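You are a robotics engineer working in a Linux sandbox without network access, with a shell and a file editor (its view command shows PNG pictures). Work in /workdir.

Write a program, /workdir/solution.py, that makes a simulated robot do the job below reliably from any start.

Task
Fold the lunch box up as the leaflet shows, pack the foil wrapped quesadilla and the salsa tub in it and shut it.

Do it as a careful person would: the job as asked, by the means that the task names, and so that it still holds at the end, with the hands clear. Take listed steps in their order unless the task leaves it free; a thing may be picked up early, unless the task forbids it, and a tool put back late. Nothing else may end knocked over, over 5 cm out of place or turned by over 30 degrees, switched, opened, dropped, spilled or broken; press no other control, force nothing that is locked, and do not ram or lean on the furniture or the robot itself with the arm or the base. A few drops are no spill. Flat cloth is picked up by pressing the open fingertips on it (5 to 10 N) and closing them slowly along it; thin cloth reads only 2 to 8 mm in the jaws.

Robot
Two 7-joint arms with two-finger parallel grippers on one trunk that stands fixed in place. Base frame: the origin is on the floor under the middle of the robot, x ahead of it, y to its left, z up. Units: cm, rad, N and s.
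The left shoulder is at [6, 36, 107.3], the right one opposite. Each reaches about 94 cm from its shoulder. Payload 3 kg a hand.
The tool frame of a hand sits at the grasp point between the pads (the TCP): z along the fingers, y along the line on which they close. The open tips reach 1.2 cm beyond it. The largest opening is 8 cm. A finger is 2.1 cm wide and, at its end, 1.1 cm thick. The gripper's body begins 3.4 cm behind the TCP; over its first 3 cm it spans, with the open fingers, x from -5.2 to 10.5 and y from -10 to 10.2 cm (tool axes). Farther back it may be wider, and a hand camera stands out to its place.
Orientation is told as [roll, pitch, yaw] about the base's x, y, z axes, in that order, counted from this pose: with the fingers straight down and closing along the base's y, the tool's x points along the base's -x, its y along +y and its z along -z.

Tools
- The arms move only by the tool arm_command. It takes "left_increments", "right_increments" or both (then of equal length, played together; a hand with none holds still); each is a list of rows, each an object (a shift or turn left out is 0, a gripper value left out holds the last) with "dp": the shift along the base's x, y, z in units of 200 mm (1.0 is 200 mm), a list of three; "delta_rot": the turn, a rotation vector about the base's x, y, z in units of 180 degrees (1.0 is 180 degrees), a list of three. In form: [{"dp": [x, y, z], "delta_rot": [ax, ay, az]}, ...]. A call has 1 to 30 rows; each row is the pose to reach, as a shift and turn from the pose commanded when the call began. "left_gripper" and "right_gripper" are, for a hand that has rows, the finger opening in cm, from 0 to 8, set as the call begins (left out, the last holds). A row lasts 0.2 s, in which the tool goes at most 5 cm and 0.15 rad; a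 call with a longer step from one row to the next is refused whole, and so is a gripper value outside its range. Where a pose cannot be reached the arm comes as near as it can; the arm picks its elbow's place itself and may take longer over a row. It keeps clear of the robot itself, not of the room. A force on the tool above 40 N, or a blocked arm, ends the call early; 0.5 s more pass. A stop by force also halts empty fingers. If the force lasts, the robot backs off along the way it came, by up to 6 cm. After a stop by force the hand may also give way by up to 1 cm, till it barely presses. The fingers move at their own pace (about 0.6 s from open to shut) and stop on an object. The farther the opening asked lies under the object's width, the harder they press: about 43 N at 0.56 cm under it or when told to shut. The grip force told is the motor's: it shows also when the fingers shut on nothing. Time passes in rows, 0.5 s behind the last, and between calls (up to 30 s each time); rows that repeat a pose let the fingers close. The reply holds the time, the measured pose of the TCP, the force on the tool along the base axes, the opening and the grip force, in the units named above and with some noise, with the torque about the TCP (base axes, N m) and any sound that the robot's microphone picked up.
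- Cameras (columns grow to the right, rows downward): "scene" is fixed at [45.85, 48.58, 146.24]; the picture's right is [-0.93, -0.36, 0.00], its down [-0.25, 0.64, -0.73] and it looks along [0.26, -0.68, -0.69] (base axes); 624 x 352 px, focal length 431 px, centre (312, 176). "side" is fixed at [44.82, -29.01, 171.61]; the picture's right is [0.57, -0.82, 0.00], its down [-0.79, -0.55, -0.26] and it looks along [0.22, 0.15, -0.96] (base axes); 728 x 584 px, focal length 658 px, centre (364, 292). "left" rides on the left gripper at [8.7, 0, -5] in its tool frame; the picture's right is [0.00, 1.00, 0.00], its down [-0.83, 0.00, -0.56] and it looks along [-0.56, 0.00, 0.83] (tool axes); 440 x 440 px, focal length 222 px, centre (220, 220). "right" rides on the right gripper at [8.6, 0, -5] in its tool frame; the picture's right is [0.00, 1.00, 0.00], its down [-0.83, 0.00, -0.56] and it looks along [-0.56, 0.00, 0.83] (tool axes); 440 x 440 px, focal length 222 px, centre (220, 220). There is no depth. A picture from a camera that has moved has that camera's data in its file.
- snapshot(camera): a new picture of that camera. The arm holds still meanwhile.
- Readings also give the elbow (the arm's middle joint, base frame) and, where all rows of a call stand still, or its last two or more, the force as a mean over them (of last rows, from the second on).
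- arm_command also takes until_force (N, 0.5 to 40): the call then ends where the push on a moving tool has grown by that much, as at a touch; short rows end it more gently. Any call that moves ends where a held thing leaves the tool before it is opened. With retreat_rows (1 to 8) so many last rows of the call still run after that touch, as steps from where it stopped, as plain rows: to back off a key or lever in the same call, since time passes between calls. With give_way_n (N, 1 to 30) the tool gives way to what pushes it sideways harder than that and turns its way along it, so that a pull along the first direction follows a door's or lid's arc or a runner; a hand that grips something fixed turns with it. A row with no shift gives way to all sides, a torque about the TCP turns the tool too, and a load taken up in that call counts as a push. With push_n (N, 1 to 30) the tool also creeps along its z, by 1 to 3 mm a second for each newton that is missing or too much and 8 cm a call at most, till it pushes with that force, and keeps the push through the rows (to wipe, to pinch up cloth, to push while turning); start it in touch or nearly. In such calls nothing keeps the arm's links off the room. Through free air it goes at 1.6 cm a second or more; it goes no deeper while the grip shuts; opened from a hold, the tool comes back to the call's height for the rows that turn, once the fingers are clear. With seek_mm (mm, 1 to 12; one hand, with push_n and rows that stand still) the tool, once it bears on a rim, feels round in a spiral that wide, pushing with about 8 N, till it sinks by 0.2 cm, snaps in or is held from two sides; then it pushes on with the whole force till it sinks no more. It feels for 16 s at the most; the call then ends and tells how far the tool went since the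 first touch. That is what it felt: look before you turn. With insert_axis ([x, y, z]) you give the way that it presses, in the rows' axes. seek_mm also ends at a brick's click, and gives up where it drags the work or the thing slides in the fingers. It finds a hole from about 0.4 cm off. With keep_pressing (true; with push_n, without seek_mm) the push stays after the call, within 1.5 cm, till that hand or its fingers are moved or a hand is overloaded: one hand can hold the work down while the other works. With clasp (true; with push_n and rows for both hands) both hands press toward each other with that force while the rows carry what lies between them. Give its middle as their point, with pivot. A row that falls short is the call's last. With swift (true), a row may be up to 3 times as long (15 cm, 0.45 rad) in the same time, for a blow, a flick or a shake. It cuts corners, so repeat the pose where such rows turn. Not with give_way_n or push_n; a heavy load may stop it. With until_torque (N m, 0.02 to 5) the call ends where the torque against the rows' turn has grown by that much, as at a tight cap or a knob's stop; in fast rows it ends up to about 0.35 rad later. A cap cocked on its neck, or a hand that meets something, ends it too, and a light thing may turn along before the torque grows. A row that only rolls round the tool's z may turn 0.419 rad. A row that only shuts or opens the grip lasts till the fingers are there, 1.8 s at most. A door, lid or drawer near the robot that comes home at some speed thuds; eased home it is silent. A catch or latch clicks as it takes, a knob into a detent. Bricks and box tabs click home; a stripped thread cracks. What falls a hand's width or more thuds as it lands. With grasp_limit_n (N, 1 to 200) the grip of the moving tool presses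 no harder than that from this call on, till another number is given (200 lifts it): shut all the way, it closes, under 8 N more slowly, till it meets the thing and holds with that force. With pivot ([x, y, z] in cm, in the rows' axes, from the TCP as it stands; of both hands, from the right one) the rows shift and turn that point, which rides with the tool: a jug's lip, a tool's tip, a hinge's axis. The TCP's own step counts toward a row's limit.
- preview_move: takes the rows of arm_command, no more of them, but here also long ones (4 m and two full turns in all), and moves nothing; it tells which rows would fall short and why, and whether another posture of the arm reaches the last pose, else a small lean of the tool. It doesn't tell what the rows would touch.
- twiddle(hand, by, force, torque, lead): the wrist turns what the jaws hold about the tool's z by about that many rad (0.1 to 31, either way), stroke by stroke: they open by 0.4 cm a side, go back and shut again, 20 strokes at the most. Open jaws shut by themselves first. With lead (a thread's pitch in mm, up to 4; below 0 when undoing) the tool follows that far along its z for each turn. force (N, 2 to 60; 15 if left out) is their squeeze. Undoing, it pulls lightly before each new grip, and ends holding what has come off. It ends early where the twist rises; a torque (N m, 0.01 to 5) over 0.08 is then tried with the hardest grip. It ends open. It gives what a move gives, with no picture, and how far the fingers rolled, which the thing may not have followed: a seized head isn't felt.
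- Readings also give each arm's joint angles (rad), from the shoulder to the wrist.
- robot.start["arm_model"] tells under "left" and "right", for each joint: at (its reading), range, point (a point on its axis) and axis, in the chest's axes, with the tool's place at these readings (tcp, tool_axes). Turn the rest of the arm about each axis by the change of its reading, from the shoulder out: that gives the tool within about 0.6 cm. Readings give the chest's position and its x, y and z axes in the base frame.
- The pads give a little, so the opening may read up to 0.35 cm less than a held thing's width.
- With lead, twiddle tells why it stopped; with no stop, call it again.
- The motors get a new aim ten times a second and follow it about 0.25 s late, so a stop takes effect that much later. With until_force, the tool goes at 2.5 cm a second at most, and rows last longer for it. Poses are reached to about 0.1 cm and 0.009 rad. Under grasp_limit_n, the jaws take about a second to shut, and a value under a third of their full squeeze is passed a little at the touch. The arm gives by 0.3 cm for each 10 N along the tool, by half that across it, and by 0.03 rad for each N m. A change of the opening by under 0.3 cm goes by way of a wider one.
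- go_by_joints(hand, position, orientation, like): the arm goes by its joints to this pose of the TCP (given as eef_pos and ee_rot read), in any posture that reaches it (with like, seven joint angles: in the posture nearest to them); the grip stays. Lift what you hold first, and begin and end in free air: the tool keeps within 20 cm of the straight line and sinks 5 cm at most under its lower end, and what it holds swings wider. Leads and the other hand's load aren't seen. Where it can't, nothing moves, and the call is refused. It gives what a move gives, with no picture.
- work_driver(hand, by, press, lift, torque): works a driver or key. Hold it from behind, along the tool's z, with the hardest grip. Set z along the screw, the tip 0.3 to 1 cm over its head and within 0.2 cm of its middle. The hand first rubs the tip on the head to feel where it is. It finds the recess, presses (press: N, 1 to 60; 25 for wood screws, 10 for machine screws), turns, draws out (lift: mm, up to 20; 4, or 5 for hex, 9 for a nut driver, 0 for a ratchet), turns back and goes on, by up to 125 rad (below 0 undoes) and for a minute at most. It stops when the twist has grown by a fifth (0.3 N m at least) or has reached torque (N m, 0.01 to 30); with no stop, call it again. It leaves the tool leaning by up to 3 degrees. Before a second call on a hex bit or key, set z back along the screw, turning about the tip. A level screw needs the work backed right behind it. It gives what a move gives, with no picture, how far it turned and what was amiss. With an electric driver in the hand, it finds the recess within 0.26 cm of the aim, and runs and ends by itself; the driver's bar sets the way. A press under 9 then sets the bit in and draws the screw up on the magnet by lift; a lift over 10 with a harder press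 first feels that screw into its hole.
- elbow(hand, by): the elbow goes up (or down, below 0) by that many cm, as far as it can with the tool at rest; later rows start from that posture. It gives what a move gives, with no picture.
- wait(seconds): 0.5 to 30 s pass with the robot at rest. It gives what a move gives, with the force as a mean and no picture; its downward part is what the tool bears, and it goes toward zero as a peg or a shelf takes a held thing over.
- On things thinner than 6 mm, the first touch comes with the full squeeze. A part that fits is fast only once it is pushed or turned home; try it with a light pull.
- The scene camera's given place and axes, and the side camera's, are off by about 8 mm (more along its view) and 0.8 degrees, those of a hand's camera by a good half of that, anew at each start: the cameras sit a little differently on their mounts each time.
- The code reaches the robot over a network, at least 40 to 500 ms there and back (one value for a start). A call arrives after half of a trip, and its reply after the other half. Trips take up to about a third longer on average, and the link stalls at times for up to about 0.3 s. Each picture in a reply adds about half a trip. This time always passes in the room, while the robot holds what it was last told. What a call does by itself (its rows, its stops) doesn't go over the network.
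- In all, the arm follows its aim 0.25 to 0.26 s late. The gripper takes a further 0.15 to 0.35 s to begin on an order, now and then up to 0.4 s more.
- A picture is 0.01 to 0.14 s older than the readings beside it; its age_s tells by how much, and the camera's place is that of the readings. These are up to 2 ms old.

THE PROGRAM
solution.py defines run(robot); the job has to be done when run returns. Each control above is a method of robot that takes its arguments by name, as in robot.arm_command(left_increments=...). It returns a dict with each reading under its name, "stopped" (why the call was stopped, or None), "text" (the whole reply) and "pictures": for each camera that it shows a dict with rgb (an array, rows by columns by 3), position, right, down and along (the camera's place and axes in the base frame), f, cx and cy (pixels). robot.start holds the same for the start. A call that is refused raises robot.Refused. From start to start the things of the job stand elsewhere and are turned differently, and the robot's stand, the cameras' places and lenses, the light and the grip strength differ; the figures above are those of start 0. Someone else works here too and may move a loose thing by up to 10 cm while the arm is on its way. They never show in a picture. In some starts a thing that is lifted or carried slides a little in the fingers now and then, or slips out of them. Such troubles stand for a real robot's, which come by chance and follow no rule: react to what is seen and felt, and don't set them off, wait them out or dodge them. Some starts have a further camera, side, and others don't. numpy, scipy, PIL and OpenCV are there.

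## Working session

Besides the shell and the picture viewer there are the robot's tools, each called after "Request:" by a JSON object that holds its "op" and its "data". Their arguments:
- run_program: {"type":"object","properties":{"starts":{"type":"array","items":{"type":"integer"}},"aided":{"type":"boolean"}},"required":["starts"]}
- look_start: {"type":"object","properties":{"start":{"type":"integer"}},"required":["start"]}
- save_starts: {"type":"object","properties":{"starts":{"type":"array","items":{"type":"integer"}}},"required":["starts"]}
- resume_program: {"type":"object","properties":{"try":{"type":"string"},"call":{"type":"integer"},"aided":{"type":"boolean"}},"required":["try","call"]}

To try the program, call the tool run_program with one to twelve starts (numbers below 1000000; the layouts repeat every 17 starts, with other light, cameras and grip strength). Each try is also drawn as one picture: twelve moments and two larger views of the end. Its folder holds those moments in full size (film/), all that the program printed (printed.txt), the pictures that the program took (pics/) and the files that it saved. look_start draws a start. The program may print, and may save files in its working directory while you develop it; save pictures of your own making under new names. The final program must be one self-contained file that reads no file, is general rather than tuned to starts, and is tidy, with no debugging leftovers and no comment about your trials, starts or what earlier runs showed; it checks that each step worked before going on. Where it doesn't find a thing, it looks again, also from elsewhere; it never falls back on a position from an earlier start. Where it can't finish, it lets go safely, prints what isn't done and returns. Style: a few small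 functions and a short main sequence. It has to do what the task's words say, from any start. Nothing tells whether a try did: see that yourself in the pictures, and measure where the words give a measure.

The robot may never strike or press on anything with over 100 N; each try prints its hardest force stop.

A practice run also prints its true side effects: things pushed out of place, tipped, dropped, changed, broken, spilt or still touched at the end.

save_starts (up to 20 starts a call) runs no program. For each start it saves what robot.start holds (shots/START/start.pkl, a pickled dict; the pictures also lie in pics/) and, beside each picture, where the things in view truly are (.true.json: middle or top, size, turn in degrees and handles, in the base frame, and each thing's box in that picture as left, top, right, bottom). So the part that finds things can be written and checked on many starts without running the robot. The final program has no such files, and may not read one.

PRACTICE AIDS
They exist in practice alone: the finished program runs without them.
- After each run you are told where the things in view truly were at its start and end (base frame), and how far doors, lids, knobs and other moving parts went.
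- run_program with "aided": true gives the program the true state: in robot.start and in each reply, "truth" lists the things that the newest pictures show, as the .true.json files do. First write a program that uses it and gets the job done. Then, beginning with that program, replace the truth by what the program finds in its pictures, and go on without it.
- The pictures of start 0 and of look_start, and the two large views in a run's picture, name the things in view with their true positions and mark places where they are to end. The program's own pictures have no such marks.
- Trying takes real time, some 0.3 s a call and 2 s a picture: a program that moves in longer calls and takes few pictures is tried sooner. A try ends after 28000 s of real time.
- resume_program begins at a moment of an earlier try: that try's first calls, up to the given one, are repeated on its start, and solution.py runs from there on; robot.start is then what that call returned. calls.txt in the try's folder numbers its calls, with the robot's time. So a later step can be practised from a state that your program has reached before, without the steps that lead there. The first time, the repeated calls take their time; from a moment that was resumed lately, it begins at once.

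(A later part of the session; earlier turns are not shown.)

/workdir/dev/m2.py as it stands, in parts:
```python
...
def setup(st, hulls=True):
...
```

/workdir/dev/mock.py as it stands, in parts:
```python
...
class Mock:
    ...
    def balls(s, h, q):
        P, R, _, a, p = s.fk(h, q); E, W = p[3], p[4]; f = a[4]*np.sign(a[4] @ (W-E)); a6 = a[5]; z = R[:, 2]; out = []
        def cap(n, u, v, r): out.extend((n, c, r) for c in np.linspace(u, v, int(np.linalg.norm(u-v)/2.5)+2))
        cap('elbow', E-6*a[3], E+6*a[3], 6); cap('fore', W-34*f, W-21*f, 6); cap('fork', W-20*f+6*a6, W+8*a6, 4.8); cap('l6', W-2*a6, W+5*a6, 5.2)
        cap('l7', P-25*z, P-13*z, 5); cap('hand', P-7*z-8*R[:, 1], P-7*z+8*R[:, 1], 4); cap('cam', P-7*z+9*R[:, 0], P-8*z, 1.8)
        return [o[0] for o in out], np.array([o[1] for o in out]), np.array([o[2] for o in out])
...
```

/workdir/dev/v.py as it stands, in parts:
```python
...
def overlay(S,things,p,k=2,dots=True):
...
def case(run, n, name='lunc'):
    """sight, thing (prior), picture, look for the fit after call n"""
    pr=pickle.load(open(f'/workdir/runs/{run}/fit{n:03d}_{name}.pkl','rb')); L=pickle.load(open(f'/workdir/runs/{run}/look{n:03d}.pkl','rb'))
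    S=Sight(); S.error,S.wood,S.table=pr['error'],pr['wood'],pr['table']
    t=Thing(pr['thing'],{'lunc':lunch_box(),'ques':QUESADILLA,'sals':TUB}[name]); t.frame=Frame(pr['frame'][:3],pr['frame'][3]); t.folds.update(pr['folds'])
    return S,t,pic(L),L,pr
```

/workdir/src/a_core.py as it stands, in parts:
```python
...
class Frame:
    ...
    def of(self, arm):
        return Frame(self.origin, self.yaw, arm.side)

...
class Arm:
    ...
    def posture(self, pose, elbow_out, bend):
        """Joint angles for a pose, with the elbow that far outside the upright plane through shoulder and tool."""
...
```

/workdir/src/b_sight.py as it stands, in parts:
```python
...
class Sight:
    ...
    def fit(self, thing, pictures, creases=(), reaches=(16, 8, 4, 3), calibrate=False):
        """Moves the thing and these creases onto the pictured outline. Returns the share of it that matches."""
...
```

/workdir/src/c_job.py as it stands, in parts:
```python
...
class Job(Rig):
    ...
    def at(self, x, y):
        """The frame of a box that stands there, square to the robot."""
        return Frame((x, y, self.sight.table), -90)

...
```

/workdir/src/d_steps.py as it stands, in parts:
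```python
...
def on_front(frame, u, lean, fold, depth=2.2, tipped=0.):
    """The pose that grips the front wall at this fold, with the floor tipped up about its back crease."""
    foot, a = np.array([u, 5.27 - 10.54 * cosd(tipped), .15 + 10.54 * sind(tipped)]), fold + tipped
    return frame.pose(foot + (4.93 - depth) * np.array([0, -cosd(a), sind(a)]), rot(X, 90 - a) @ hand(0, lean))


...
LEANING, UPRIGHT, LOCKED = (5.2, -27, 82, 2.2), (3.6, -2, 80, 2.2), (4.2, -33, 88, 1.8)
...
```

```bash
cd /workdir; for s in 0 9; do echo == $s; tail -n 9 runs/086_start$s/log.txt | cut -c1-200; done; echo; sed -n '/raise_front t/,$p' runs/086_start14/log.txt | cut -c1-190 | grep -v "hold_box:\(1[1-9]\|5\|6\)\|drag:2[23]"
```

```text
== 0
[40] pick:11 r[18.3 -16.6 16.0] F[0.2 1.0 -0.5] g7.35 |  @60.2,-11.8,-30
[41] pick:11 l[19.4 17.3 24.2] F[0.7 -0.0 0.2] g0.01 r[18.4 -16.5 9.8] F[0.9 -0.8 0.3] g7.35 |  @60.2,-11.8,-30
[42] pick:12 |  @60.2,-11.8,-30
   FIT pick:12 salsa tub q=0.86 err [ 0.03 -0.12 -0.01] 77.6 prior [ 0.25 -0.26]
[43] pick:15 r[18.4 -16.6 4.9] F[-0.8 -0.0 0.7] g7.35 |  @60.2,-11.8,-30
[44] pick:16 r[18.4 -16.7 2.1] F[0.9 -0.2 0.6] g7.35 |  @60.2,-11.8,-30
[45] pick:16 r[18.2 -16.5 2.3] F[-0.3 0.7 1.0] g7.35 |  @60.2,-11.8,-30
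[46] pick:17 r[18.2 -16.5 2.3] F[0.6 0.9 -0.3] g0.00 |  @60.2,-11.8,-30
   FAILED check:2 the salsa tub is not in the fingers
== 9
[24] pick:11 r[-2.2 33.3 16.0] F[-1.3 0.5 -0.1] g7.42 |  @46.2,-4.6,165
[25] pick:11 l[1.0 -18.5 24.2] F[-0.2 0.1 -0.2] g0.01 r[-2.2 33.4 9.9] F[-0.3 0.1 -0.1] g7.42 |  @46.2,-4.6,165
[26] pick:12 |  @46.2,-4.6,165
   FIT pick:12 salsa tub q=0.86 err [ 0.21 -0.    0.  ] -175.2 prior [0.18 0.22]
[27] pick:15 r[-2.1 33.5 4.9] F[0.5 -0.4 0.6] g7.42 |  @46.2,-4.6,165
[28] pick:16 r[-2.3 33.3 3.1] F[0.9 3.3 23.6] g7.44 |  @46.2,-4.6,165
[29] pick:16 l[1.1 -18.5 24.2] F[1.1 0.3 0.1] g0.01 r[-2.5 33.5 3.0] F[-0.9 -0.5 3.5] g7.40 |  @46.2,-4.6,165
   STOP stopped in row 1 (right hand): the force on the tool passed its limit at 44 N (the readings are from after the stop); the commanded pose is now the measured one
   FAILED check:2 stopped in row 1 (right hand): the force on the tool passed its limit at 44 N (the readings are from after the stop); the commanded pose is now the measured one

== raise_front t 85.0
[56] bring_to_edge:4 l[13.9 6.0 24.1] F[-0.0 0.5 1.2] g0.01 r[30.3 -24.7 12.2] F[0.2 0.4 1.0] g4.72 |  @46.9,-7.0,-74
[57] bring_to_edge:4 r[30.3 -24.5 24.3] F[0.7 -0.7 -0.3] g4.72 |  @46.9,-7.0,-74
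[58] bring_to_edge:4 r[15.0 -2.3 24.2] F[0.2 0.9 -0.6] g4.72 |  @46.9,-7.0,-74
[59] bring_to_edge:5 |  @46.9,-7.0,-74
[60] bring_to_edge:5 |  @46.9,-7.0,-74
   FIT bring_to_edge:5 lunch box q=0.96 err [-0.03 -0.06 -0.02] 0.1 prior [-0.22 -0.04]
[65] drag:24 l[10.5 7.4 1.5] F[2.4 -0.0 7.0] g0.01 r[10.3 7.6 1.5] F[-0.0 -2.0 7.7] g0.03 |  @46.9,-7.0,-74
[66] drag:26 l[10.2 5.2 1.5] F[3.1 3.5 8.8] g0.01 r[10.4 4.2 1.5] F[2.4 3.0 9.2] g0.03 |  @31.5,-9.9,-91
[67] drag:29 l[10.3 5.2 9.1] F[-0.4 -0.4 0.1] g0.01 r[10.2 4.1 9.2] F[-0.0 0.7 0.4] g0.03 |  @31.3,-9.9,-91
[68] bring_to_edge:4 l[10.2 5.4 24.0] F[-0.4 0.2 0.1] g0.01 |  @31.3,-9.9,-91
[69] bring_to_edge:4 l[16.1 12.4 24.2] F[0.7 -0.6 0.2] g0.01 |  @31.3,-9.9,-91
[70] bring_to_edge:4 r[10.2 4.2 23.7] F[0.4 -0.3 -0.1] g0.03 |  @31.3,-9.9,-91
[71] bring_to_edge:4 r[13.8 13.0 24.2] F[0.1 0.0 0.4] g0.03 |  @31.3,-9.9,-91
[72] bring_to_edge:5 |  @31.3,-9.9,-91
[73] bring_to_edge:5 |  @31.3,-9.9,-91
   FIT bring_to_edge:5 lunch box q=0.78 err [-0.01 -0.   -0.02] -0.1 prior [0.09 0.3 ]
[77] drag:24 l[10.4 7.5 1.5] F[0.7 0.2 6.2] g0.01 r[10.2 7.7 1.5] F[-0.8 -1.5 5.9] g0.03 |  @31.3,-9.9,-91
[78] drag:26 l[10.6 7.4 1.5] F[-1.9 -2.0 4.9] g0.01 r[10.1 7.9 1.5] F[2.4 -1.5 7.2] g0.03 |  @32.3,-9.0,-91
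[79] drag:29 l[10.7 7.3 9.2] F[-0.2 -0.7 0.1] g0.01 r[10.0 7.8 9.3] F[0.2 -0.5 -0.1] g0.03 |  @32.3,-8.9,-91
[80] bring_to_edge:4 l[10.4 7.5 24.0] F[0.0 0.2 0.2] g0.01 |  @32.3,-8.9,-91
[81] bring_to_edge:4 l[15.1 11.4 24.2] F[0.1 -0.2 0.8] g0.01 |  @32.3,-8.9,-91
[82] bring_to_edge:4 r[9.9 7.7 23.6] F[0.2 -1.1 0.6] g0.03 |  @32.3,-8.9,-91
[83] bring_to_edge:4 r[14.9 12.0 24.2] F[-0.3 0.9 1.1] g0.03 |  @32.3,-8.9,-91
[84] bring_to_edge:5 |  @32.3,-8.9,-91
[85] bring_to_edge:5 |  @32.3,-8.9,-91
   FIT bring_to_edge:5 lunch box q=0.84 err [ 0.03 -0.04 -0.02] 0.5 prior [0.3  0.11]
[86] lift_front:9 l[15.1 11.4 24.2] F[-0.4 -0.4 -0.2] g6.98 |  @32.3,-8.9,-91
[87] lift_front:9 l[6.1 -10.8 11.5] F[-0.1 -0.4 -0.4] g6.98 |  @32.3,-8.9,-91
[88] lift_front:9 l[6.2 -10.8 5.4] F[-0.5 -1.3 -0.4] g6.98 |  @32.3,-8.9,-91
[89] lift_front:10 r[14.9 12.0 24.2] F[-0.6 0.3 -0.2] g8.01 |  @32.3,-8.9,-91
[90] lift_front:10 l[6.2 -10.8 5.4] F[0.6 -0.7 -0.7] g6.98 r[6.1 5.8 9.3] F[-0.7 0.3 0.0] g8.01 |  @32.3,-8.9,-91
[91] lift_front:10 r[6.2 5.9 5.3] F[-0.2 0.3 0.4] g8.01 |  @32.3,-8.9,-91
[92] lift_front:11 r[6.0 5.9 2.0] F[0.8 -0.4 -0.2] g8.01 |  @32.3,-8.9,-91
[93] lift_front:11 r[6.1 5.9 2.1] F[-1.5 -0.1 0.0] g8.01 |  @32.3,-8.9,-91
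[94] lift_front:12 l[6.3 -7.0 0.8] F[-0.5 -0.9 -0.2] g6.98 |  @32.7,-9.0,-91
[95] lift_front:12 l[6.3 -7.0 1.0] F[0.6 0.8 -0.2] g6.98 |  @32.7,-9.0,-91
[96] lift_front:13 r[6.0 5.3 1.6] F[2.6 -1.3 13.3] g8.00 |  @32.8,-9.0,-91
[97] lift_front:13 r[6.0 5.3 1.5] F[-0.4 -2.6 25.2] g8.00 |  @32.8,-9.0,-91
[98] lift_front:13 r[6.0 5.3 1.5] F[0.3 -3.7 26.3] g8.00 |  @32.8,-9.0,-91
[99] lift_front:13 r[6.0 5.3 1.5] F[-0.1 -0.7 28.5] g8.00 |  @32.8,-9.0,-91
[100] lift_front:17 l[6.2 -4.3 4.8] F[-2.0 -4.8 0.5] g7.04 r[5.9 5.3 1.6] F[-2.4 1.7 26.8] g8.00 | FW=61 @32.9,-9.0,-92
[101] lift_front:19 l[6.1 -5.2 4.5] F[0.3 -1.8 -0.4] g4.58 r[5.9 5.3 1.6] F[-1.6 -0.1 28.4] g8.00 | FW=64 @32.9,-9.0,-92
[102] lift_front:19 l[6.1 -6.4 4.2] F[-0.2 -3.6 0.5] g2.02 r[5.9 5.3 1.6] F[-1.7 -0.3 27.3] g8.00 | FW=64 @32.9,-9.0,-92
[103] lift_front:19 l[6.2 -6.7 4.1] F[-5.0 4.9 1.8] g0.28 r[6.0 5.2 1.6] F[-1.7 -1.0 27.6] g8.00 | FW=70 @32.9,-9.0,-91
[104] raise_front:9 l[6.1 -6.7 4.1] F[-0.6 0.9 5.2] g0.27 r[6.4 5.3 2.3] F[-0.3 0.2 0.2] g8.01 | FW=71 @32.7,-8.8,-91
[105] raise_front:10 l[6.1 -6.6 4.1] F[1.1 1.1 7.3] g0.27 r[11.8 8.8 3.0] F[0.6 0.6 -0.6] g8.01 | FW=71 @32.6,-8.8,-91
[106] raise_front:11 l[6.1 -6.6 4.1] F[0.2 0.6 5.5] g0.27 r[11.6 8.6 2.2] F[0.4 1.3 0.3] g8.01 | FW=71 @32.6,-8.8,-91
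[107] raise_front:11 l[6.1 -6.6 4.1] F[-0.2 0.2 7.9] g0.27 r[11.5 8.7 2.2] F[0.9 -0.1 -0.4] g8.01 | FW=71 @32.6,-8.8,-91
[108] raise_front:11 l[6.1 -6.6 4.1] F[-0.7 0.3 5.3] g0.27 r[11.5 8.7 1.8] F[2.2 -3.2 9.6] g8.00 | FW=71 @32.6,-8.8,-91
[109] raise_front:11 l[6.1 -6.6 4.1] F[0.6 0.3 5.6] g0.27 r[11.5 8.7 1.7] F[1.4 -2.1 12.0] g8.00 | FW=71 @32.6,-8.8,-91
[110] raise_front:12 l[6.1 -6.5 7.7] F[2.1 -2.3 0.8] g0.24 r[11.5 8.3 1.8] F[1.7 0.1 11.8] g8.00 | BW=20 FW=49 @33.1,-8.8,-91 tilt20
[111] raise_front:13 l[6.1 -6.5 7.7] F[0.3 -0.8 0.9] g0.24 r[11.4 8.0 3.0] F[-0.4 0.3 0.2] g8.02 | BW=20 FW=49 @33.2,-8.8,-91 tilt20
[112] raise_front:14 l[6.1 -6.5 7.6] F[-0.7 -0.4 1.7] g0.24 r[11.2 20.4 15.5] F[0.5 -0.2 -0.4] g8.02 | BW=20 FW=49 @33.2,-8.8,-91 tilt20
[113] raise_front:15 l[6.1 -5.2 4.7] F[-0.3 -0.6 0.8] g0.25 r[11.6 20.5 15.5] F[-0.2 0.9 0.7] g8.02 | BW=20 FW=87 @32.8,-8.8,-90 tilt2
[114] raise_front:16 l[6.1 -6.6 4.3] F[0.2 0.0 -0.5] g1.04 | BW=20 FW=68 @34.2,-8.7,-90 tilt2
[115] raise_front:17 | BW=20 FW=68 @34.2,-8.7,-90 tilt2
[116] raise_front:17 l[6.1 -6.5 4.0] F[0.8 0.0 0.6] g1.04 | BW=21 FW=70 @34.0,-8.7,-90
[117] raise_front:18 l[6.0 -5.3 4.1] F[-0.7 0.3 6.2] g0.25 | BW=21 FW=89 @32.7,-8.8,-91
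[118] raise_front:19 l[6.0 -6.6 4.0] F[2.1 -0.6 7.6] g0.25 | BW=22 FW=71 @32.9,-8.7,-90
[119] raise_front:20 l[6.1 -6.6 4.0] F[-0.4 0.5 -0.3] g2.45 | BW=22 FW=58 @32.9,-8.7,-90
[120] raise_front:20 l[6.8 -8.4 9.4] F[-0.4 0.7 0.3] g2.45 r[11.3 20.7 15.5] F[-0.1 -0.1 0.4] g8.02 | BW=22 FW=56 @32.9,-8.7,-91
[121] raise_front:21 r[11.5 20.5 24.2] F[0.2 -0.2 0.0] g8.02 | BW=22 FW=56 @32.9,-8.7,-91
[122] raise_front:21 r[15.1 11.4 24.2] F[-0.5 0.5 -0.2] g8.02 | BW=22 FW=56 @32.9,-8.7,-91
[123] raise_front:21 | BW=22 FW=56 @32.9,-8.7,-91
   FIT raise_front:21 lunch box q=0.82 err [-0.11  0.01 -0.02] 0.2 prior [ 0.24 -0.13] front 56/56 back 22/22
== raise_back t 213.1
[124] raise_back:11 l[6.8 -8.5 12.0] F[-0.3 -0.7 -0.4] g2.45 r[15.0 11.4 24.2] F[-1.7 -0.3 -0.9] g8.02 | BW=22 FW=56 @32.9,-8.7,-91
[125] raise_back:11 l[6.8 -8.5 12.0] F[-0.0 -0.8 0.3] g5.96 | BW=22 FW=56 @32.9,-8.7,-91
[126] raise_back:11 l[17.1 -0.0 12.3] F[0.1 0.2 -0.1] g5.96 | BW=22 FW=56 @32.9,-8.7,-91
[127] raise_back:11 l[17.0 0.0 5.5] F[-0.4 0.2 -0.4] g5.96 | BW=22 FW=56 @32.9,-8.7,-91
[128] raise_back:12 l[17.0 0.2 2.0] F[-0.5 -0.2 0.4] g5.96 | BW=22 FW=56 @32.9,-8.7,-91
[129] raise_back:12 l[17.3 -0.1 2.3] F[0.1 0.6 0.8] g5.96 | BW=22 FW=56 @32.9,-8.7,-91
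[130] raise_back:12 l[17.3 -0.1 1.6] F[-1.4 -0.4 10.1] g5.96 | BW=22 FW=56 @32.9,-8.7,-91
[131] raise_back:12 l[17.3 -0.1 1.6] F[-0.2 -1.0 18.3] g5.96 | BW=22 FW=56 @32.9,-8.7,-91
[132] raise_back:14 l[17.3 -0.1 1.6] F[-0.1 -0.8 19.6] g5.96 r[15.1 11.3 24.2] F[0.1 0.1 0.2] g0.00 | BW=22 FW=56 @32.9,-8.7,-91
[133] raise_back:14 l[17.3 -0.1 1.6] F[-1.1 -0.6 18.5] g5.96 r[11.5 24.9 20.2] F[-0.5 -0.2 -0.4] g0.00 | BW=22 FW=56 @32.9,-8.7,-91
[134] raise_back:15 l[17.3 -0.1 1.6] F[-1.3 -1.3 19.4] g5.96 r[3.5 27.4 16.1] F[0.2 0.1 0.9] g0.00 | BW=22? FW=56 @32.9,-8.7,-91
[135] raise_back:15 l[17.3 -0.1 1.6] F[-0.3 0.1 19.6] g5.96 r[3.4 27.7 11.0] F[-0.1 -0.6 -0.2] g0.00 | BW=22? FW=56 @32.9,-8.7,-91
[136] raise_back:16 l[17.3 -0.1 1.6] F[-1.0 -0.8 19.0] g5.96 r[3.5 25.1 4.6] F[0.5 0.5 -0.3] g0.00 | BW=22 FW=56? @32.9,-8.7,-91
[137] raise_back:17 l[17.3 0.1 1.6] F[-0.3 -1.2 18.9] g5.96 r[3.5 -2.2 8.8] F[-0.7 0.7 1.9] g0.00 | BW=135 FW=56 LID=8 @32.7,-8.7,-91
[138] raise_back:19 l[17.3 0.1 1.6] F[1.3 -1.8 18.3] g5.96 r[3.5 -3.0 7.8] F[0.3 2.8 2.0] g0.00 | BW=138 FW=56 LBE=-3 LID=12 @32.7,-8.7,-91
[139] raise_back:20 l[17.3 0.1 1.6] F[-0.6 -1.2 19.3] g5.96 r[3.6 16.8 21.9] F[-0.1 -0.2 -0.8] g0.00 | BW=70 FW=56? @32.7,-8.7,-91
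[140] raise_back:21 l[17.3 -0.0 2.5] F[-0.8 0.3 0.6] g5.96 r[3.7 16.8 21.8] F[-1.2 0.2 0.0] g0.00 | BW=70 FW=56? @32.7,-8.6,-91
[141] raise_back:21 l[17.6 -0.2 11.5] F[-0.4 0.8 -0.2] g5.96 | BW=70 FW=56? @32.7,-8.6,-91
[142] raise_back:22 r[3.7 16.7 24.4] F[-0.3 -0.6 0.3] g0.00 | BW=70 FW=56? @32.7,-8.6,-91
[143] raise_back:22 r[14.9 11.6 24.2] F[0.2 0.4 -0.4] g0.00 | BW=70 FW=56? @32.7,-8.6,-91
[144] raise_back:22 | BW=70 FW=56? @32.7,-8.6,-91
   FIT raise_back:22 lunch box q=0.61 err [-0.05  0.14 -0.02] -0.7 prior [0.1 0.2] front 57/56 back 73/70 lid -1/1
== fold_right_ears t 251.0
[149] hold_box:9 l[5.2 -7.0 10.0] F[0.1 0.1 0.1] g5.96 | BW=70 FW=56 @32.7,-8.6,-91
[150] hold_box:9 l[5.3 -7.0 7.1] F[-0.0 -0.2 0.3] g5.96 | BW=70 FW=56 @32.7,-8.6,-91
[151] hold_box:10 l[5.4 -6.3 4.1] F[0.7 0.1 0.6] g5.96 | BW=70 FW=56 @32.7,-8.6,-91
[152] hold_box:10 l[5.4 -6.2 4.0] F[-0.6 -0.4 -0.7] g5.96 | BW=70 FW=56 @32.7,-8.6,-91
[161] hold_box:21 l[5.8 -6.1 4.2] F[1.2 1.3 13.1] g0.32 r[15.1 1.5 24.2] F[0.4 -0.2 0.5] g0.00 | BW=64 FW=80 @53.5,-10.0,-90
[162] hold_box:21 l[5.8 -6.1 4.2] F[1.2 1.3 13.1] g0.32 | BW=64 FW=80 @53.5,-10.0,-90
   FIT hold_box:21 lunch box q=0.79 err [-0.03 -0.03 -0.02] -0.0 prior [-0.  -0.5] back 65/64
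[163] start_back_ear:4 l[5.8 -6.1 4.2] F[1.6 0.5 12.4] g0.32 r[15.0 1.5 24.2] F[-0.8 0.0 0.2] g7.01 | BW=64 FW=80 @53.5,-10.0,-90
[164] start_back_ear:4 l[5.8 -6.1 4.2] F[0.5 1.3 11.9] g0.32 r[17.6 4.9 10.5] F[0.6 -0.3 0.6] g7.01 | BW=64 FW=80 @53.5,-10.0,-90
[165] start_back_ear:4 l[5.8 -6.1 4.2] F[1.0 1.4 12.2] g0.32 r[17.3 4.7 5.7] F[-0.1 0.6 -0.3] g7.01 | BW=64? FW=80 @53.5,-10.0,-90
[166] start_back_ear:5 l[5.8 -6.1 4.2] F[0.4 0.6 11.4] g0.32 r[12.7 4.7 2.7] F[2.2 0.2 -0.4] g7.01 | BW=66 FW=80 @53.6,-9.9,-89
[167] start_back_ear:6 l[5.7 -6.0 4.2] F[1.3 2.6 9.7] g0.32 r[11.1 1.3 10.8] F[-0.2 -0.1 -0.8] g7.01 | BW=66? FW=80 RBE=47 @53.4,-10.0,-90
[168] fold_ear:5 l[5.7 -6.0 4.2] F[0.1 2.3 10.7] g0.32 r[11.1 1.3 10.8] F[0.3 -0.4 -0.4] g0.00 | BW=66? FW=80 RBE=47 @53.4,-10.0,-90
[169] fold_ear:5 l[5.7 -6.0 4.2] F[1.3 1.8 10.3] g0.32 r[14.7 -9.0 9.2] F[-0.6 0.1 -0.8] g0.00 | BW=69 FW=80 RBE=47 @53.4,-10.0,-90
[170] fold_ear:6 l[5.7 -6.0 4.2] F[0.1 1.3 10.6] g0.32 r[11.7 -9.0 3.0] F[0.1 -0.8 -0.7] g0.00 | BW=69 FW=80 RBE=47 @53.4,-10.0,-90
[171] fold_ear:7 l[5.7 -6.0 4.2] F[0.7 0.8 9.2] g0.32 r[6.8 -2.3 3.7] F[1.3 1.8 -0.3] g0.00 | BW=69 FW=80 RBE=47 RFE=147 @53.4,-10.0,-90
[172] fold_ear:9 l[5.7 -6.0 4.2] F[0.6 1.3 8.7] g0.32 r[12.2 -3.2 8.6] F[0.2 -0.5 0.1] g0.00 | BW=69? FW=80 RBE=47 RFE=77 @53.4,-10.0,-90
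[173] fold_right_ears:6 l[5.7 -6.0 4.2] F[1.3 1.7 9.8] g0.32 r[12.1 -3.5 24.4] F[0.3 -0.4 -1.1] g0.00 | BW=69 FW=80 RBE=47 RFE=77 @53.4,-10.0,-90
[174] fold_right_ears:6 l[5.7 -6.0 4.2] F[1.6 1.4 10.1] g0.32 r[15.0 2.1 24.2] F[-0.9 0.7 0.8] g0.00 | BW=69 FW=80 RBE=47? RFE=77 @53.4,-10.0,-90
[175] fold_right_ears:6 l[5.7 -6.0 4.2] F[1.6 1.4 10.1] g0.32 | BW=69 FW=80 RBE=47? RFE=77 @53.4,-10.0,-90
   FIT fold_right_ears:6 lunch box q=0.88 err [ 0.02  0.01 -0.02] -0.0 prior [0.  0.1] back 70/69
[176] fold_ear:5 l[5.7 -6.0 4.2] F[1.1 1.4 9.5] g0.32 r[15.8 6.2 9.6] F[0.2 -0.3 0.3] g0.00 | BW=69 FW=80 RBE=47 RFE=77? @53.4,-10.0,-90
[177] fold_ear:6 l[5.7 -6.0 4.2] F[0.5 2.0 10.2] g0.32 r[12.9 6.3 3.3] F[0.5 0.3 0.9] g0.00 | BW=69 FW=80 RBE=47 RFE=77 @53.4,-10.0,-90
[178] fold_ear:7 l[5.7 -6.0 4.2] F[0.2 1.6 9.0] g0.32 r[6.5 3.3 5.0] F[1.0 -0.7 0.6] g0.00 | BW=60 FW=80 RBE=138 RFE=77 @53.4,-10.0,-90
[179] fold_ear:9 l[5.7 -5.9 4.2] F[-0.3 1.7 7.6] g0.32 r[13.2 3.9 9.4] F[0.7 -0.3 -0.8] g0.00 | BW=60? FW=80 RBE=72 RFE=77 @53.3,-10.0,-90
== crease_right_flap t 322.5
[180] hold_box:21 l[5.7 -5.9 4.2] F[1.1 0.6 9.7] g0.32 r[13.1 4.1 24.2] F[0.4 0.3 -0.6] g0.00 | BW=59 FW=80 RBE=72 RFE=77 @53.3,-10.0,-90
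[181] hold_box:21 l[5.7 -5.9 4.2] F[0.6 1.0 9.5] g0.30 r[15.0 2.1 24.2] F[-0.4 0.0 -0.1] g0.00 | BW=59 FW=80 RBE=72 RFE=77 @53.3,-10.0,-90
[182] hold_box:21 l[5.7 -5.9 4.2] F[0.6 1.0 9.5] g0.30 | BW=59 FW=80 RBE=72 RFE=77 @53.3,-10.0,-90
   FIT hold_box:21 lunch box q=0.78 err [ 0.02  0.04 -0.02] -0.1 prior [0.  0.1] back 60/59
[183] crease_flap:13 l[5.9 -5.9 4.0] F[0.1 0.0 0.0] g0.28 r[14.9 2.2 24.2] F[0.7 -0.9 -0.7] g0.00 | BW=59 FW=81 RBE=72 RFE=77 @53.2,-10.1,-90
   STOP stopped in row 2 (left hand): the force on the tool passed its limit at 40 N (the readings are from after the stop); the commanded pose is now the measured one
   FAILED check:2 stopped in row 2 (left hand): the force on the tool passed its limit at 40 N (the readings are from after the stop); the commanded pose is now the measured one
```

```bash
cd /workdir && cat > /tmp/t.py <<'E'
exec(open('/workdir/dev/v.py').read())
ims=[]
for run,n,name in (('086_start0',42,'sals'),('086_start14',144,'lunc'),('086_start14',182,'lunc')):
    S,t,p,L,pr=case(run,n,name); q=S.fit(t,[p],pr['creases']); print(q); im=overlay(S,[t],p,1.2); ims.append(im)
Image.fromarray(np.hstack(ims)).save('/tmp/a.png')
E
python3 /tmp/t.py
```

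```text
0.8571428571428571
0.6097560975609756
0.7808219178082192
```

View /tmp/a.png

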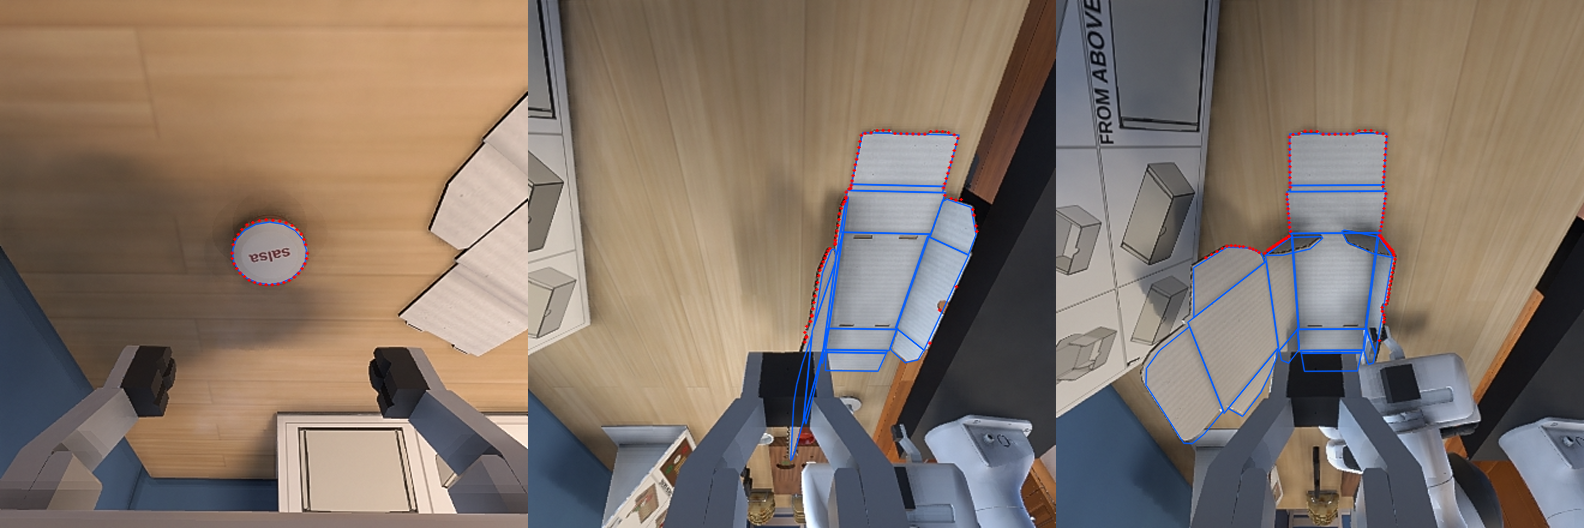

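```bash
cd /workdir && cat > /tmp/t.py <<'E'
import sys; sys.argv=['x']; __name__='x'; exec(open('/workdir/dev/m2.py').read())
job=setup(14,False); np.set_printoptions(precision=2)
for name,arm,grip,place,folds in (('L lean',job.left,LEANING,(53,-10),(72,82)),('R upright',job.right,UPRIGHT,(53,-10),(76,90)),('R lock',job.right,LOCKED,(54,-17),(88,)),('L lock',job.left,LOCKED,(54,-17),(88,)),('L lock',job.left,LOCKED,(48,-5),(88,))):
    print(name)
    for e in (-12,-8,-4,0,4,8):
        o=''
        for f in folds:
            q=arm.posture(on_front(job.at(*place).of(arm),grip[0],grip[1],f,grip[3]),e,.6); n,c,r=m.balls(arm.name,q); o+=f' {q} y {(c[:,1]-r).min():.0f}..{(c[:,1]+r).max():.0f}'
        print('  ',e,o)
E
python3 /tmp/t.py; grep -n "def hand_over" -A10 dev/s3.py | cut -c1-200; grep -n "def to_work" -A8 dev/s*.py | cut -c1-220
```

```text
L lean
   -12  [ 1.1   0.74 -0.52  2.21 -0.98 -0.53  0.19] y -6..25 [ 1.45  0.7  -0.63  2.14  1.78  0.53 -2.24] y -6..21
   -8  [ 1.05  0.73 -0.48  2.22 -0.96 -0.53  0.14] y -5..25 [ 1.23  0.63 -0.41  2.13  1.71  0.4  -2.28] y -7..23
   -4  [ 0.99  0.72 -0.42  2.23 -0.93 -0.53  0.07] y -5..26 [ 0.99  0.59 -0.15  2.12  1.64  0.28 -2.3 ] y -7..26
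   0  [ 0.87  0.69 -0.29  2.26 -0.82 -0.49 -0.09] y -5..28 [ 0.73  0.59  0.12  2.12  1.56  0.15 -2.31] y -7..29
   4  [ 0.62  0.66  0.03  2.33 -0.48 -0.41 -0.52] y -5..32 [ 0.49  0.62  0.38  2.13  1.44  0.03 -2.28] y -7..32
   8  [ 0.34  0.69  0.43  2.36  0.13 -0.39 -1.17] y -5..35 [ 0.27  0.68  0.6   2.18  1.15 -0.1  -2.09] y -5..35
R upright
   -12  [ 1.24  0.52 -0.49  2.45  1.31  0.08 -2.04] y -26..2 [ 1.29  0.54 -0.68  2.4   0.93  0.45 -1.75] y -27..-0
   -8  [ 0.99  0.46 -0.26  2.51  1.01 -0.03 -1.82] y -30..0 [ 1.06  0.46 -0.47  2.43  0.71  0.36 -1.61] y -31..-1
   -4  [ 0.8   0.42 -0.25  2.61  0.02 -0.1  -1.01] y -34..-7 [ 0.79  0.41 -0.24  2.45  0.44  0.29 -1.42] y -34..-3
   0  [ 0.59  0.42 -0.22  2.51 -0.99 -0.04 -0.19] y -38..-9 [ 0.49  0.39  0.01  2.47  0.1   0.26 -1.18] y -38..-6
   4  [ 0.28  0.42  0.06  2.46 -1.29  0.07  0.04] y -42..-9 [ 0.19  0.41  0.24  2.46 -0.25  0.27 -0.92] y -42..-9
   8  [-0.03  0.46  0.36  2.44 -1.44  0.19  0.12] y -45..-9 [-0.08  0.46  0.46  2.44 -0.56  0.32 -0.69] y -45..-9
R lock
   -12  [ 1.16  0.6  -0.91  2.46  1.63  0.97 -2.66] y -40..-7
   -8  [ 0.97  0.49 -0.72  2.45  1.56  0.84 -2.66] y -40..-11
   -4  [ 0.71  0.42 -0.46  2.46  1.49  0.72 -2.66] y -40..-14
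   0  [ 0.38  0.38 -0.13  2.46  1.41  0.6  -2.64] y -42..-18
   4  [ 0.02  0.38  0.23  2.47  1.32  0.49 -2.61] y -46..-19
   8  [-0.3   0.43  0.54  2.48  1.19  0.37 -2.55] y -50..-18
L lock
   -12  [ 1.47  0.84 -0.69  1.93  1.75  0.72 -2.04] y -12..18
   -8  [ 1.28  0.75 -0.47  1.93  1.65  0.58 -2.06] y -12..21
   -4  [ 1.07  0.7  -0.22  1.93  1.54  0.45 -2.07] y -12..23
   0  [ 0.84  0.68  0.04  1.93  1.41  0.32 -2.05] y -12..26
   4  [ 0.61  0.7   0.29  1.95  1.24  0.2  -1.98] y -12..29
   8  [ 0.4   0.75  0.51  1.99  0.97  0.08 -1.82] y -12..32
L lock
   -12  [ 1.55  0.62 -0.77  2.34  1.89  0.73 -2.36] y -0..22
   -8  [ 1.34  0.53 -0.55  2.32  1.84  0.61 -2.4 ] y -1..25
   -4  [ 1.07  0.48 -0.29  2.31  1.8   0.49 -2.45] y -1..28
   0  [ 0.77  0.46  0.02  2.3   1.76  0.37 -2.49] y -1..31
   4  [ 0.48  0.49  0.32  2.29  1.72  0.25 -2.53] y -1..34
   8  [ 0.22  0.55  0.58  2.28  1.68  0.13 -2.57] y -1..37
15:def hand_over(g, h, o, B, inward):
16-    """B is mirrored so that the new holder h is on its left"""
17-    fly(g, h, grip_at(B, depth=-1), inward, 3, 2.5); exact(g, h, grip_at(B), step=2); g.move(**{h: [grip_at(B)]*2}, grip=0); g.log('both', B=B)
18-    let_go(g, o); g.log('over', B=B)
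19-def ear_at(s, wall, a, r, z):
20-    c, R = ear_frame(s, wall, a); return c+R @ [r, s*z, -.15], -R[:, 2]
21-def front_ear(g, h, B, inward, top=145):
22-    H = hand(-20, -22); at = lambda a: against(B, *ear_at(-1, 82, a, 3.3, 2.2), H, reach=2)
23-    p, R = at(0); fly(g, h, (p-B.R @ Y*1.2, R), inward, 5, 0)
24-    g.move(**{h: [at(a) for a in range(0, 91, 10)]}, step=1.5); g.log('front 90', B=B)
25-    g.move(**{h: [at(a) for a in range(97, top+1, 6)]}, step=1.2); g.log('front top', B=B)
dev/s2.py:70:def to_work(g, T):
dev/s2.py-71-    B = truebox(g); fly(g, 'right', (np.array([50, -32, 98.]), rot(Z, -90) @ hand(0)), 6, 0); take_wall(g, 'left', B, -4, inward=-7)
dev/s2.py-72-    P = lambda b, z: (lambda p, R: (p+Z*z, R))(*wall_grip(b, -5.3, 88, lean=-4))
dev/s2.py-73-    g.move(left=[P(B, .4), P(T, .4)], step=2.5); g.move(left=P(T, 0), step=.3); let_go(g, 'left'); g.log('carried', B=T)
dev/s2.py-74-def ear_frame(s, wall, a):
dev/s2.py-75-    R = rot(X, s*wall); c = np.array([8, s*5.27, .15]); return c, R @ rot(-Y, a)
dev/s2.py-76-def ear_pose(B, s, wall, a, r, z, H, gap):
dev/s2.py-77-    c, R = ear_frame(s, wall, a); n = R[:, 2]; q = c+R @ [r, s*z, -.15]
dev/s2.py-78-    V = np.array([(x, 0 if gap else y*(1.1+.41*d), -d) for x in (-1, 1) for y in (-1, 1) for d in (0, 2)]) @ H.T
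--
dev/s3.py:8:def to_work(g, T):
dev/s3.py-9-    B = truebox(g); fly(g, 'right', (np.array([50, -32, 98.]), rot(Z, -90) @ hand(0)), 6, 0)
dev/s3.py-10-    P = lambda b, a, d=2.2, z=0: (lambda p, R: (p+Z*z, R))(*wall_grip(b, HU, a, depth=d, lean=-4))
dev/s3.py-11-    fly(g, 'left', P(B, 76, -1), -7, 2, 6); g.move(left=P(B, 76), step=2)
dev/s3.py-12-    g.move(left=[P(B, 76)]*2, grip=3); g.move(left=[P(B, 76)]*2, grip=0); g.log('taken', B=B)
dev/s3.py-13-    g.move(left=[P(B, 80, z=.4), P(T, 82, z=.4)], step=2.5); g.move(left=P(T, 82), step=.3)
dev/s3.py-14-    g.move(left=[g.cmd['left']]*2, grip=.9); exact(g, 'left', grip_at(T)); g.move(left=[grip_at(T)]*2, grip=0); g.log('carried', B=T)
dev/s3.py-15-def hand_over(g, h, o, B, inward):
dev/s3.py-16-    """B is mirrored so that the new holder h is on its left"""
```

```bash
cd /workdir && wc -l src/*.py && cat src/a_core.py
```

```text
  230 src/a_core.py
  202 src/b_sight.py
   73 src/c_job.py
  615 src/d_steps.py
   73 src/probe.py
   18 src/x1.py
 1211 total
"""Folds the flat lunch box up, packs the quesadilla and the salsa tub in it and shuts it.

Lengths are in cm, angles in degrees. Places on the box are given as (u, v, w): from the middle of its floor
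toward the working arm's own side, toward the lid, and up. So one routine serves either arm.
"""
import re

import cv2
import numpy as np
from scipy.optimize import least_squares
from scipy.spatial.transform import Rotation

X, Y, Z = np.eye(3)
DOWN = np.diag([-1., 1., -1.])


class Failed(Exception):
    """A step did not do what it should."""


def check(ok, problem):
    if not ok:
        raise Failed(problem)


# ---------------------------------------------------------------- geometry

def sind(a):
    return np.sin(np.radians(a))


def cosd(a):
    return np.cos(np.radians(a))


def wrap(a):
    return (a + 180) % 360 - 180


def rot(axis, a):
    return Rotation.from_rotvec(np.radians(a) * axis).as_matrix()


def turn_between(start, end):
    return Rotation.from_matrix(end @ start.T).as_rotvec()


def hand(camera, lean=0., roll=0.):
    """Fingers down with the camera at this azimuth; lean tilts the wrist away from the camera, roll across it."""
    return rot(Z, camera + 180) @ rot(Y, lean) @ rot(X, roll) @ DOWN


def keyed(a, table):
    """The table's other columns, interpolated at a in its first."""
    first, *others = np.transpose(table)
    return [np.interp(a, first, column) for column in others]


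class Frame:
    """A place and a turn on the table; with side -1 it is mirrored, for the left arm."""

    def __init__(self, origin, yaw, side=1):
        self.origin, self.yaw, self.side = np.array(origin, float), yaw, side
        self.axes = rot(Z, yaw) @ np.diag([side, 1, 1])

    def of(self, arm):
        return Frame(self.origin, self.yaw, arm.side)

    def point(self, local):
        return self.origin + np.asarray(local, float) @ self.axes.T

    def local(self, point):
        return (point - self.origin) @ self.axes

    def pose(self, local, turn, tool_point=(0, 0, 1.2)):
        """The tool pose that puts a point of the tool, by default the middle of its tips, at this place."""
        turn = self.axes @ turn
        return self.point(local) - turn @ tool_point, turn @ np.diag([1, self.side, 1])

    def offset(self, pose, by):
        return pose[0] + self.axes @ by, pose[1]


# ---------------------------------------------------------------- arms

def rows_through(start, paths, step, turn):
    """Cuts the arms' paths into rows of poses that are at most step and turn apart."""
    rows = [start]
    for goals in zip(*paths):
        legs = [(p, R, q - p, turn_between(R, S)) for (p, R), (q, S) in zip(rows[-1], goals)]
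        count = max(max(1, np.linalg.norm(d) / step, np.linalg.norm(r) / turn) for _, _, d, r in legs)
        for f in np.linspace(0, 1, int(np.ceil(count)) + 1)[1:]:
            rows.append([(p + f * d, Rotation.from_rotvec(f * r).as_matrix() @ R) for p, R, d, r in legs])
    return rows[1:]


class Rig:
    """The robot, its last reply and the clicks that it has heard."""

    def __init__(self, robot):
        self.robot, self.reply, self.clicks = robot, robot.start, 0
        self.left, self.right = self.arms = Arm(self, 'left', -1), Arm(self, 'right', 1)
        self.left.other, self.right.other = self.right, self.left

    def call(self, control, **arguments):
        try:
            self.reply = {**self.reply, 'stopped': None, 'text': '', **getattr(self.robot, control)(**arguments)}
        except self.robot.Refused as refusal:
            raise Failed(f'the robot refused: {refusal}')
        self.clicks += ' '.join(re.findall('heard.*', self.reply['text'])).count('click')
        if self.reply['stopped']:
            for arm in self.arms:
                arm.aim = arm.pose
        return self.reply['stopped']

    def play(self, paths, step=4.5, turn=.14, **options):
        """Moves arms together along lists of poses. A thing leaving the fingers only interrupts the move."""
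        rows = rows_through([arm.aim for arm in paths], paths.values(), step, turn)
        while rows:
            part = rows[:30]
            for arm, poses in zip(paths, zip(*part)):
                p, R = arm.aim
                options[arm.name + '_increments'] = [
                    dict(dp=((q - p) / 20).tolist(), delta_rot=(turn_between(R, S) / np.pi).tolist()) for q, S in poses]
                arm.aim = poses[-1]
            stopped = self.call('arm_command', **options)
            check(not stopped or 'left the tool' in stopped, stopped)
            rows = rows[int(re.search(r'\d+', stopped)[0]) if stopped else 30:]
            if stopped:
                rows = rows_through([arm.aim for arm in paths], zip(*rows), step, turn)
        for arm in paths:
            miss = np.linalg.norm(arm.pose[0] - arm.aim[0])
            short = miss > 2 and 'push_n' not in options
            if short or 'push_n' in options or (miss > .4 and np.linalg.norm(arm.force) < 3):
                arm.aim = arm.pose
            check(not short, f'the {arm.name} arm fell short')


class Arm:
    def __init__(self, rig, name, side):
        self.rig, self.name, self.side = rig, name, side
        self.aim = self.pose

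    def reading(self, name):
        return np.array(self.rig.reply[f'{self.name}_{name}'], float)

    @property
    def pose(self):
        return self.reading('eef_pos'), Rotation.from_euler('xyz', self.reading('ee_rot')).as_matrix() @ DOWN

    @property
    def force(self):
        return self.reading('contact_force')

    @property
    def gap(self):
        return float(self.reading('finger_gap'))

    def move(self, *path, grip=None, **options):
        if grip is not None:
            options[self.name + '_gripper'] = grip
        self.rig.play({self: path}, **options)

    def stay(self, rows=2, **options):
        self.move(*[self.aim] * rows, **options)

    def shift(self, by, **options):
        self.move((self.aim[0] + by, self.aim[1]), **options)

    def reach(self, *path, **options):
        """Moves, then takes out the error that is left."""
        self.move(*path, **options)
        if np.linalg.norm(self.pose[0] - path[-1][0]) > .07:
            self.aim = self.pose
            self.move(path[-1])

    def chain(self, angles):
        """The tool's place and axes, and the places of the joints, at these joint angles."""
        start = self.rig.robot.start
        model, place, turn, joints = start['arm_model'][self.name], np.array(start['chest position']), np.eye(3), []
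        for axis, point, a in zip(np.array(model['axis']), model['point'], angles - model['at']):
            joints.append(place + turn @ point)
            turn = turn @ rot(axis, np.degrees(a))
            place = joints[-1] - turn @ point
        return place + turn @ model['tcp'], turn @ np.transpose(model['tool_axes']), joints

    def posture(self, pose, elbow_out, bend):
        """Joint angles for a pose, with the elbow that far outside the upright plane through shoulder and tool."""
        (p, R), k = pose, -self.side
        low, high = np.transpose(self.rig.robot.start['arm_model'][self.name]['range'])
        shoulder = self.chain(low)[2][1]
        bearing = np.arctan2(p[1] - shoulder[1], p[0] - shoulder[0])
        roll = (k * (np.arctan2(R[1, 0], R[0, 0]) - bearing) + np.pi - 2.35) % (2 * np.pi) - 3.93
        usual = np.array([-k * bearing, .3, 0, 2.2, 0, bend, roll])
        outward = k * np.array([-np.sin(bearing), np.cos(bearing), 0])

        def misfit(angles):
            place, axes, joints = self.chain(angles)
            elbow = (joints[3] - shoulder) @ outward - elbow_out
            return np.r_[place - p, 20 * turn_between(R, axes), .2 * elbow, .05 * (angles - usual)]
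        first = np.clip(usual, low + .1, high - .1)
        return least_squares(misfit, first, bounds=(low + .05, high - .05), xtol=1e-4, ftol=1e-4).x

    def fly(self, pose, via=0 * Z, grip=None, elbow_out=0., bend=.6):
        """Goes by the joints to a place off the pose, in a posture fit for the work there, and straight on to it."""
        over = pose[0] + via
        if self.aim[0][2] < over[2] - .5:
            self.shift((over[2] - self.aim[0][2]) * Z)
        if grip is not None and abs(self.gap - grip) > .3:
            self.stay(grip=grip)
        stopped = self.rig.call('go_by_joints', hand=self.name, position=over.tolist(),
                                orientation=Rotation.from_matrix(pose[1] @ DOWN).as_euler('xyz').tolist(),
                                like=self.posture(pose, elbow_out, bend).tolist())
        self.aim = self.pose
        check(not stopped, stopped)
        if via.any():
            self.move(pose)

    def press(self, newtons):
        """From 5 mm above the card, presses on it with this force and none sideways."""
        self.shift(-(.5 + newtons / 50) * Z, step=.2)
        for _ in range(3):
            error = self.force - newtons * Z
            if np.abs(error).max() < 2.2:
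                break
            self.move(*[(self.aim[0] + np.clip(error / [50, 50, 32], -.4, .4), self.aim[1])] * 3)

    def let_go(self, back=6., gap=2.5):
        self.stay(grip=gap, grasp_limit_n=200)
        self.shift(-back * self.aim[1][:, 2])
```

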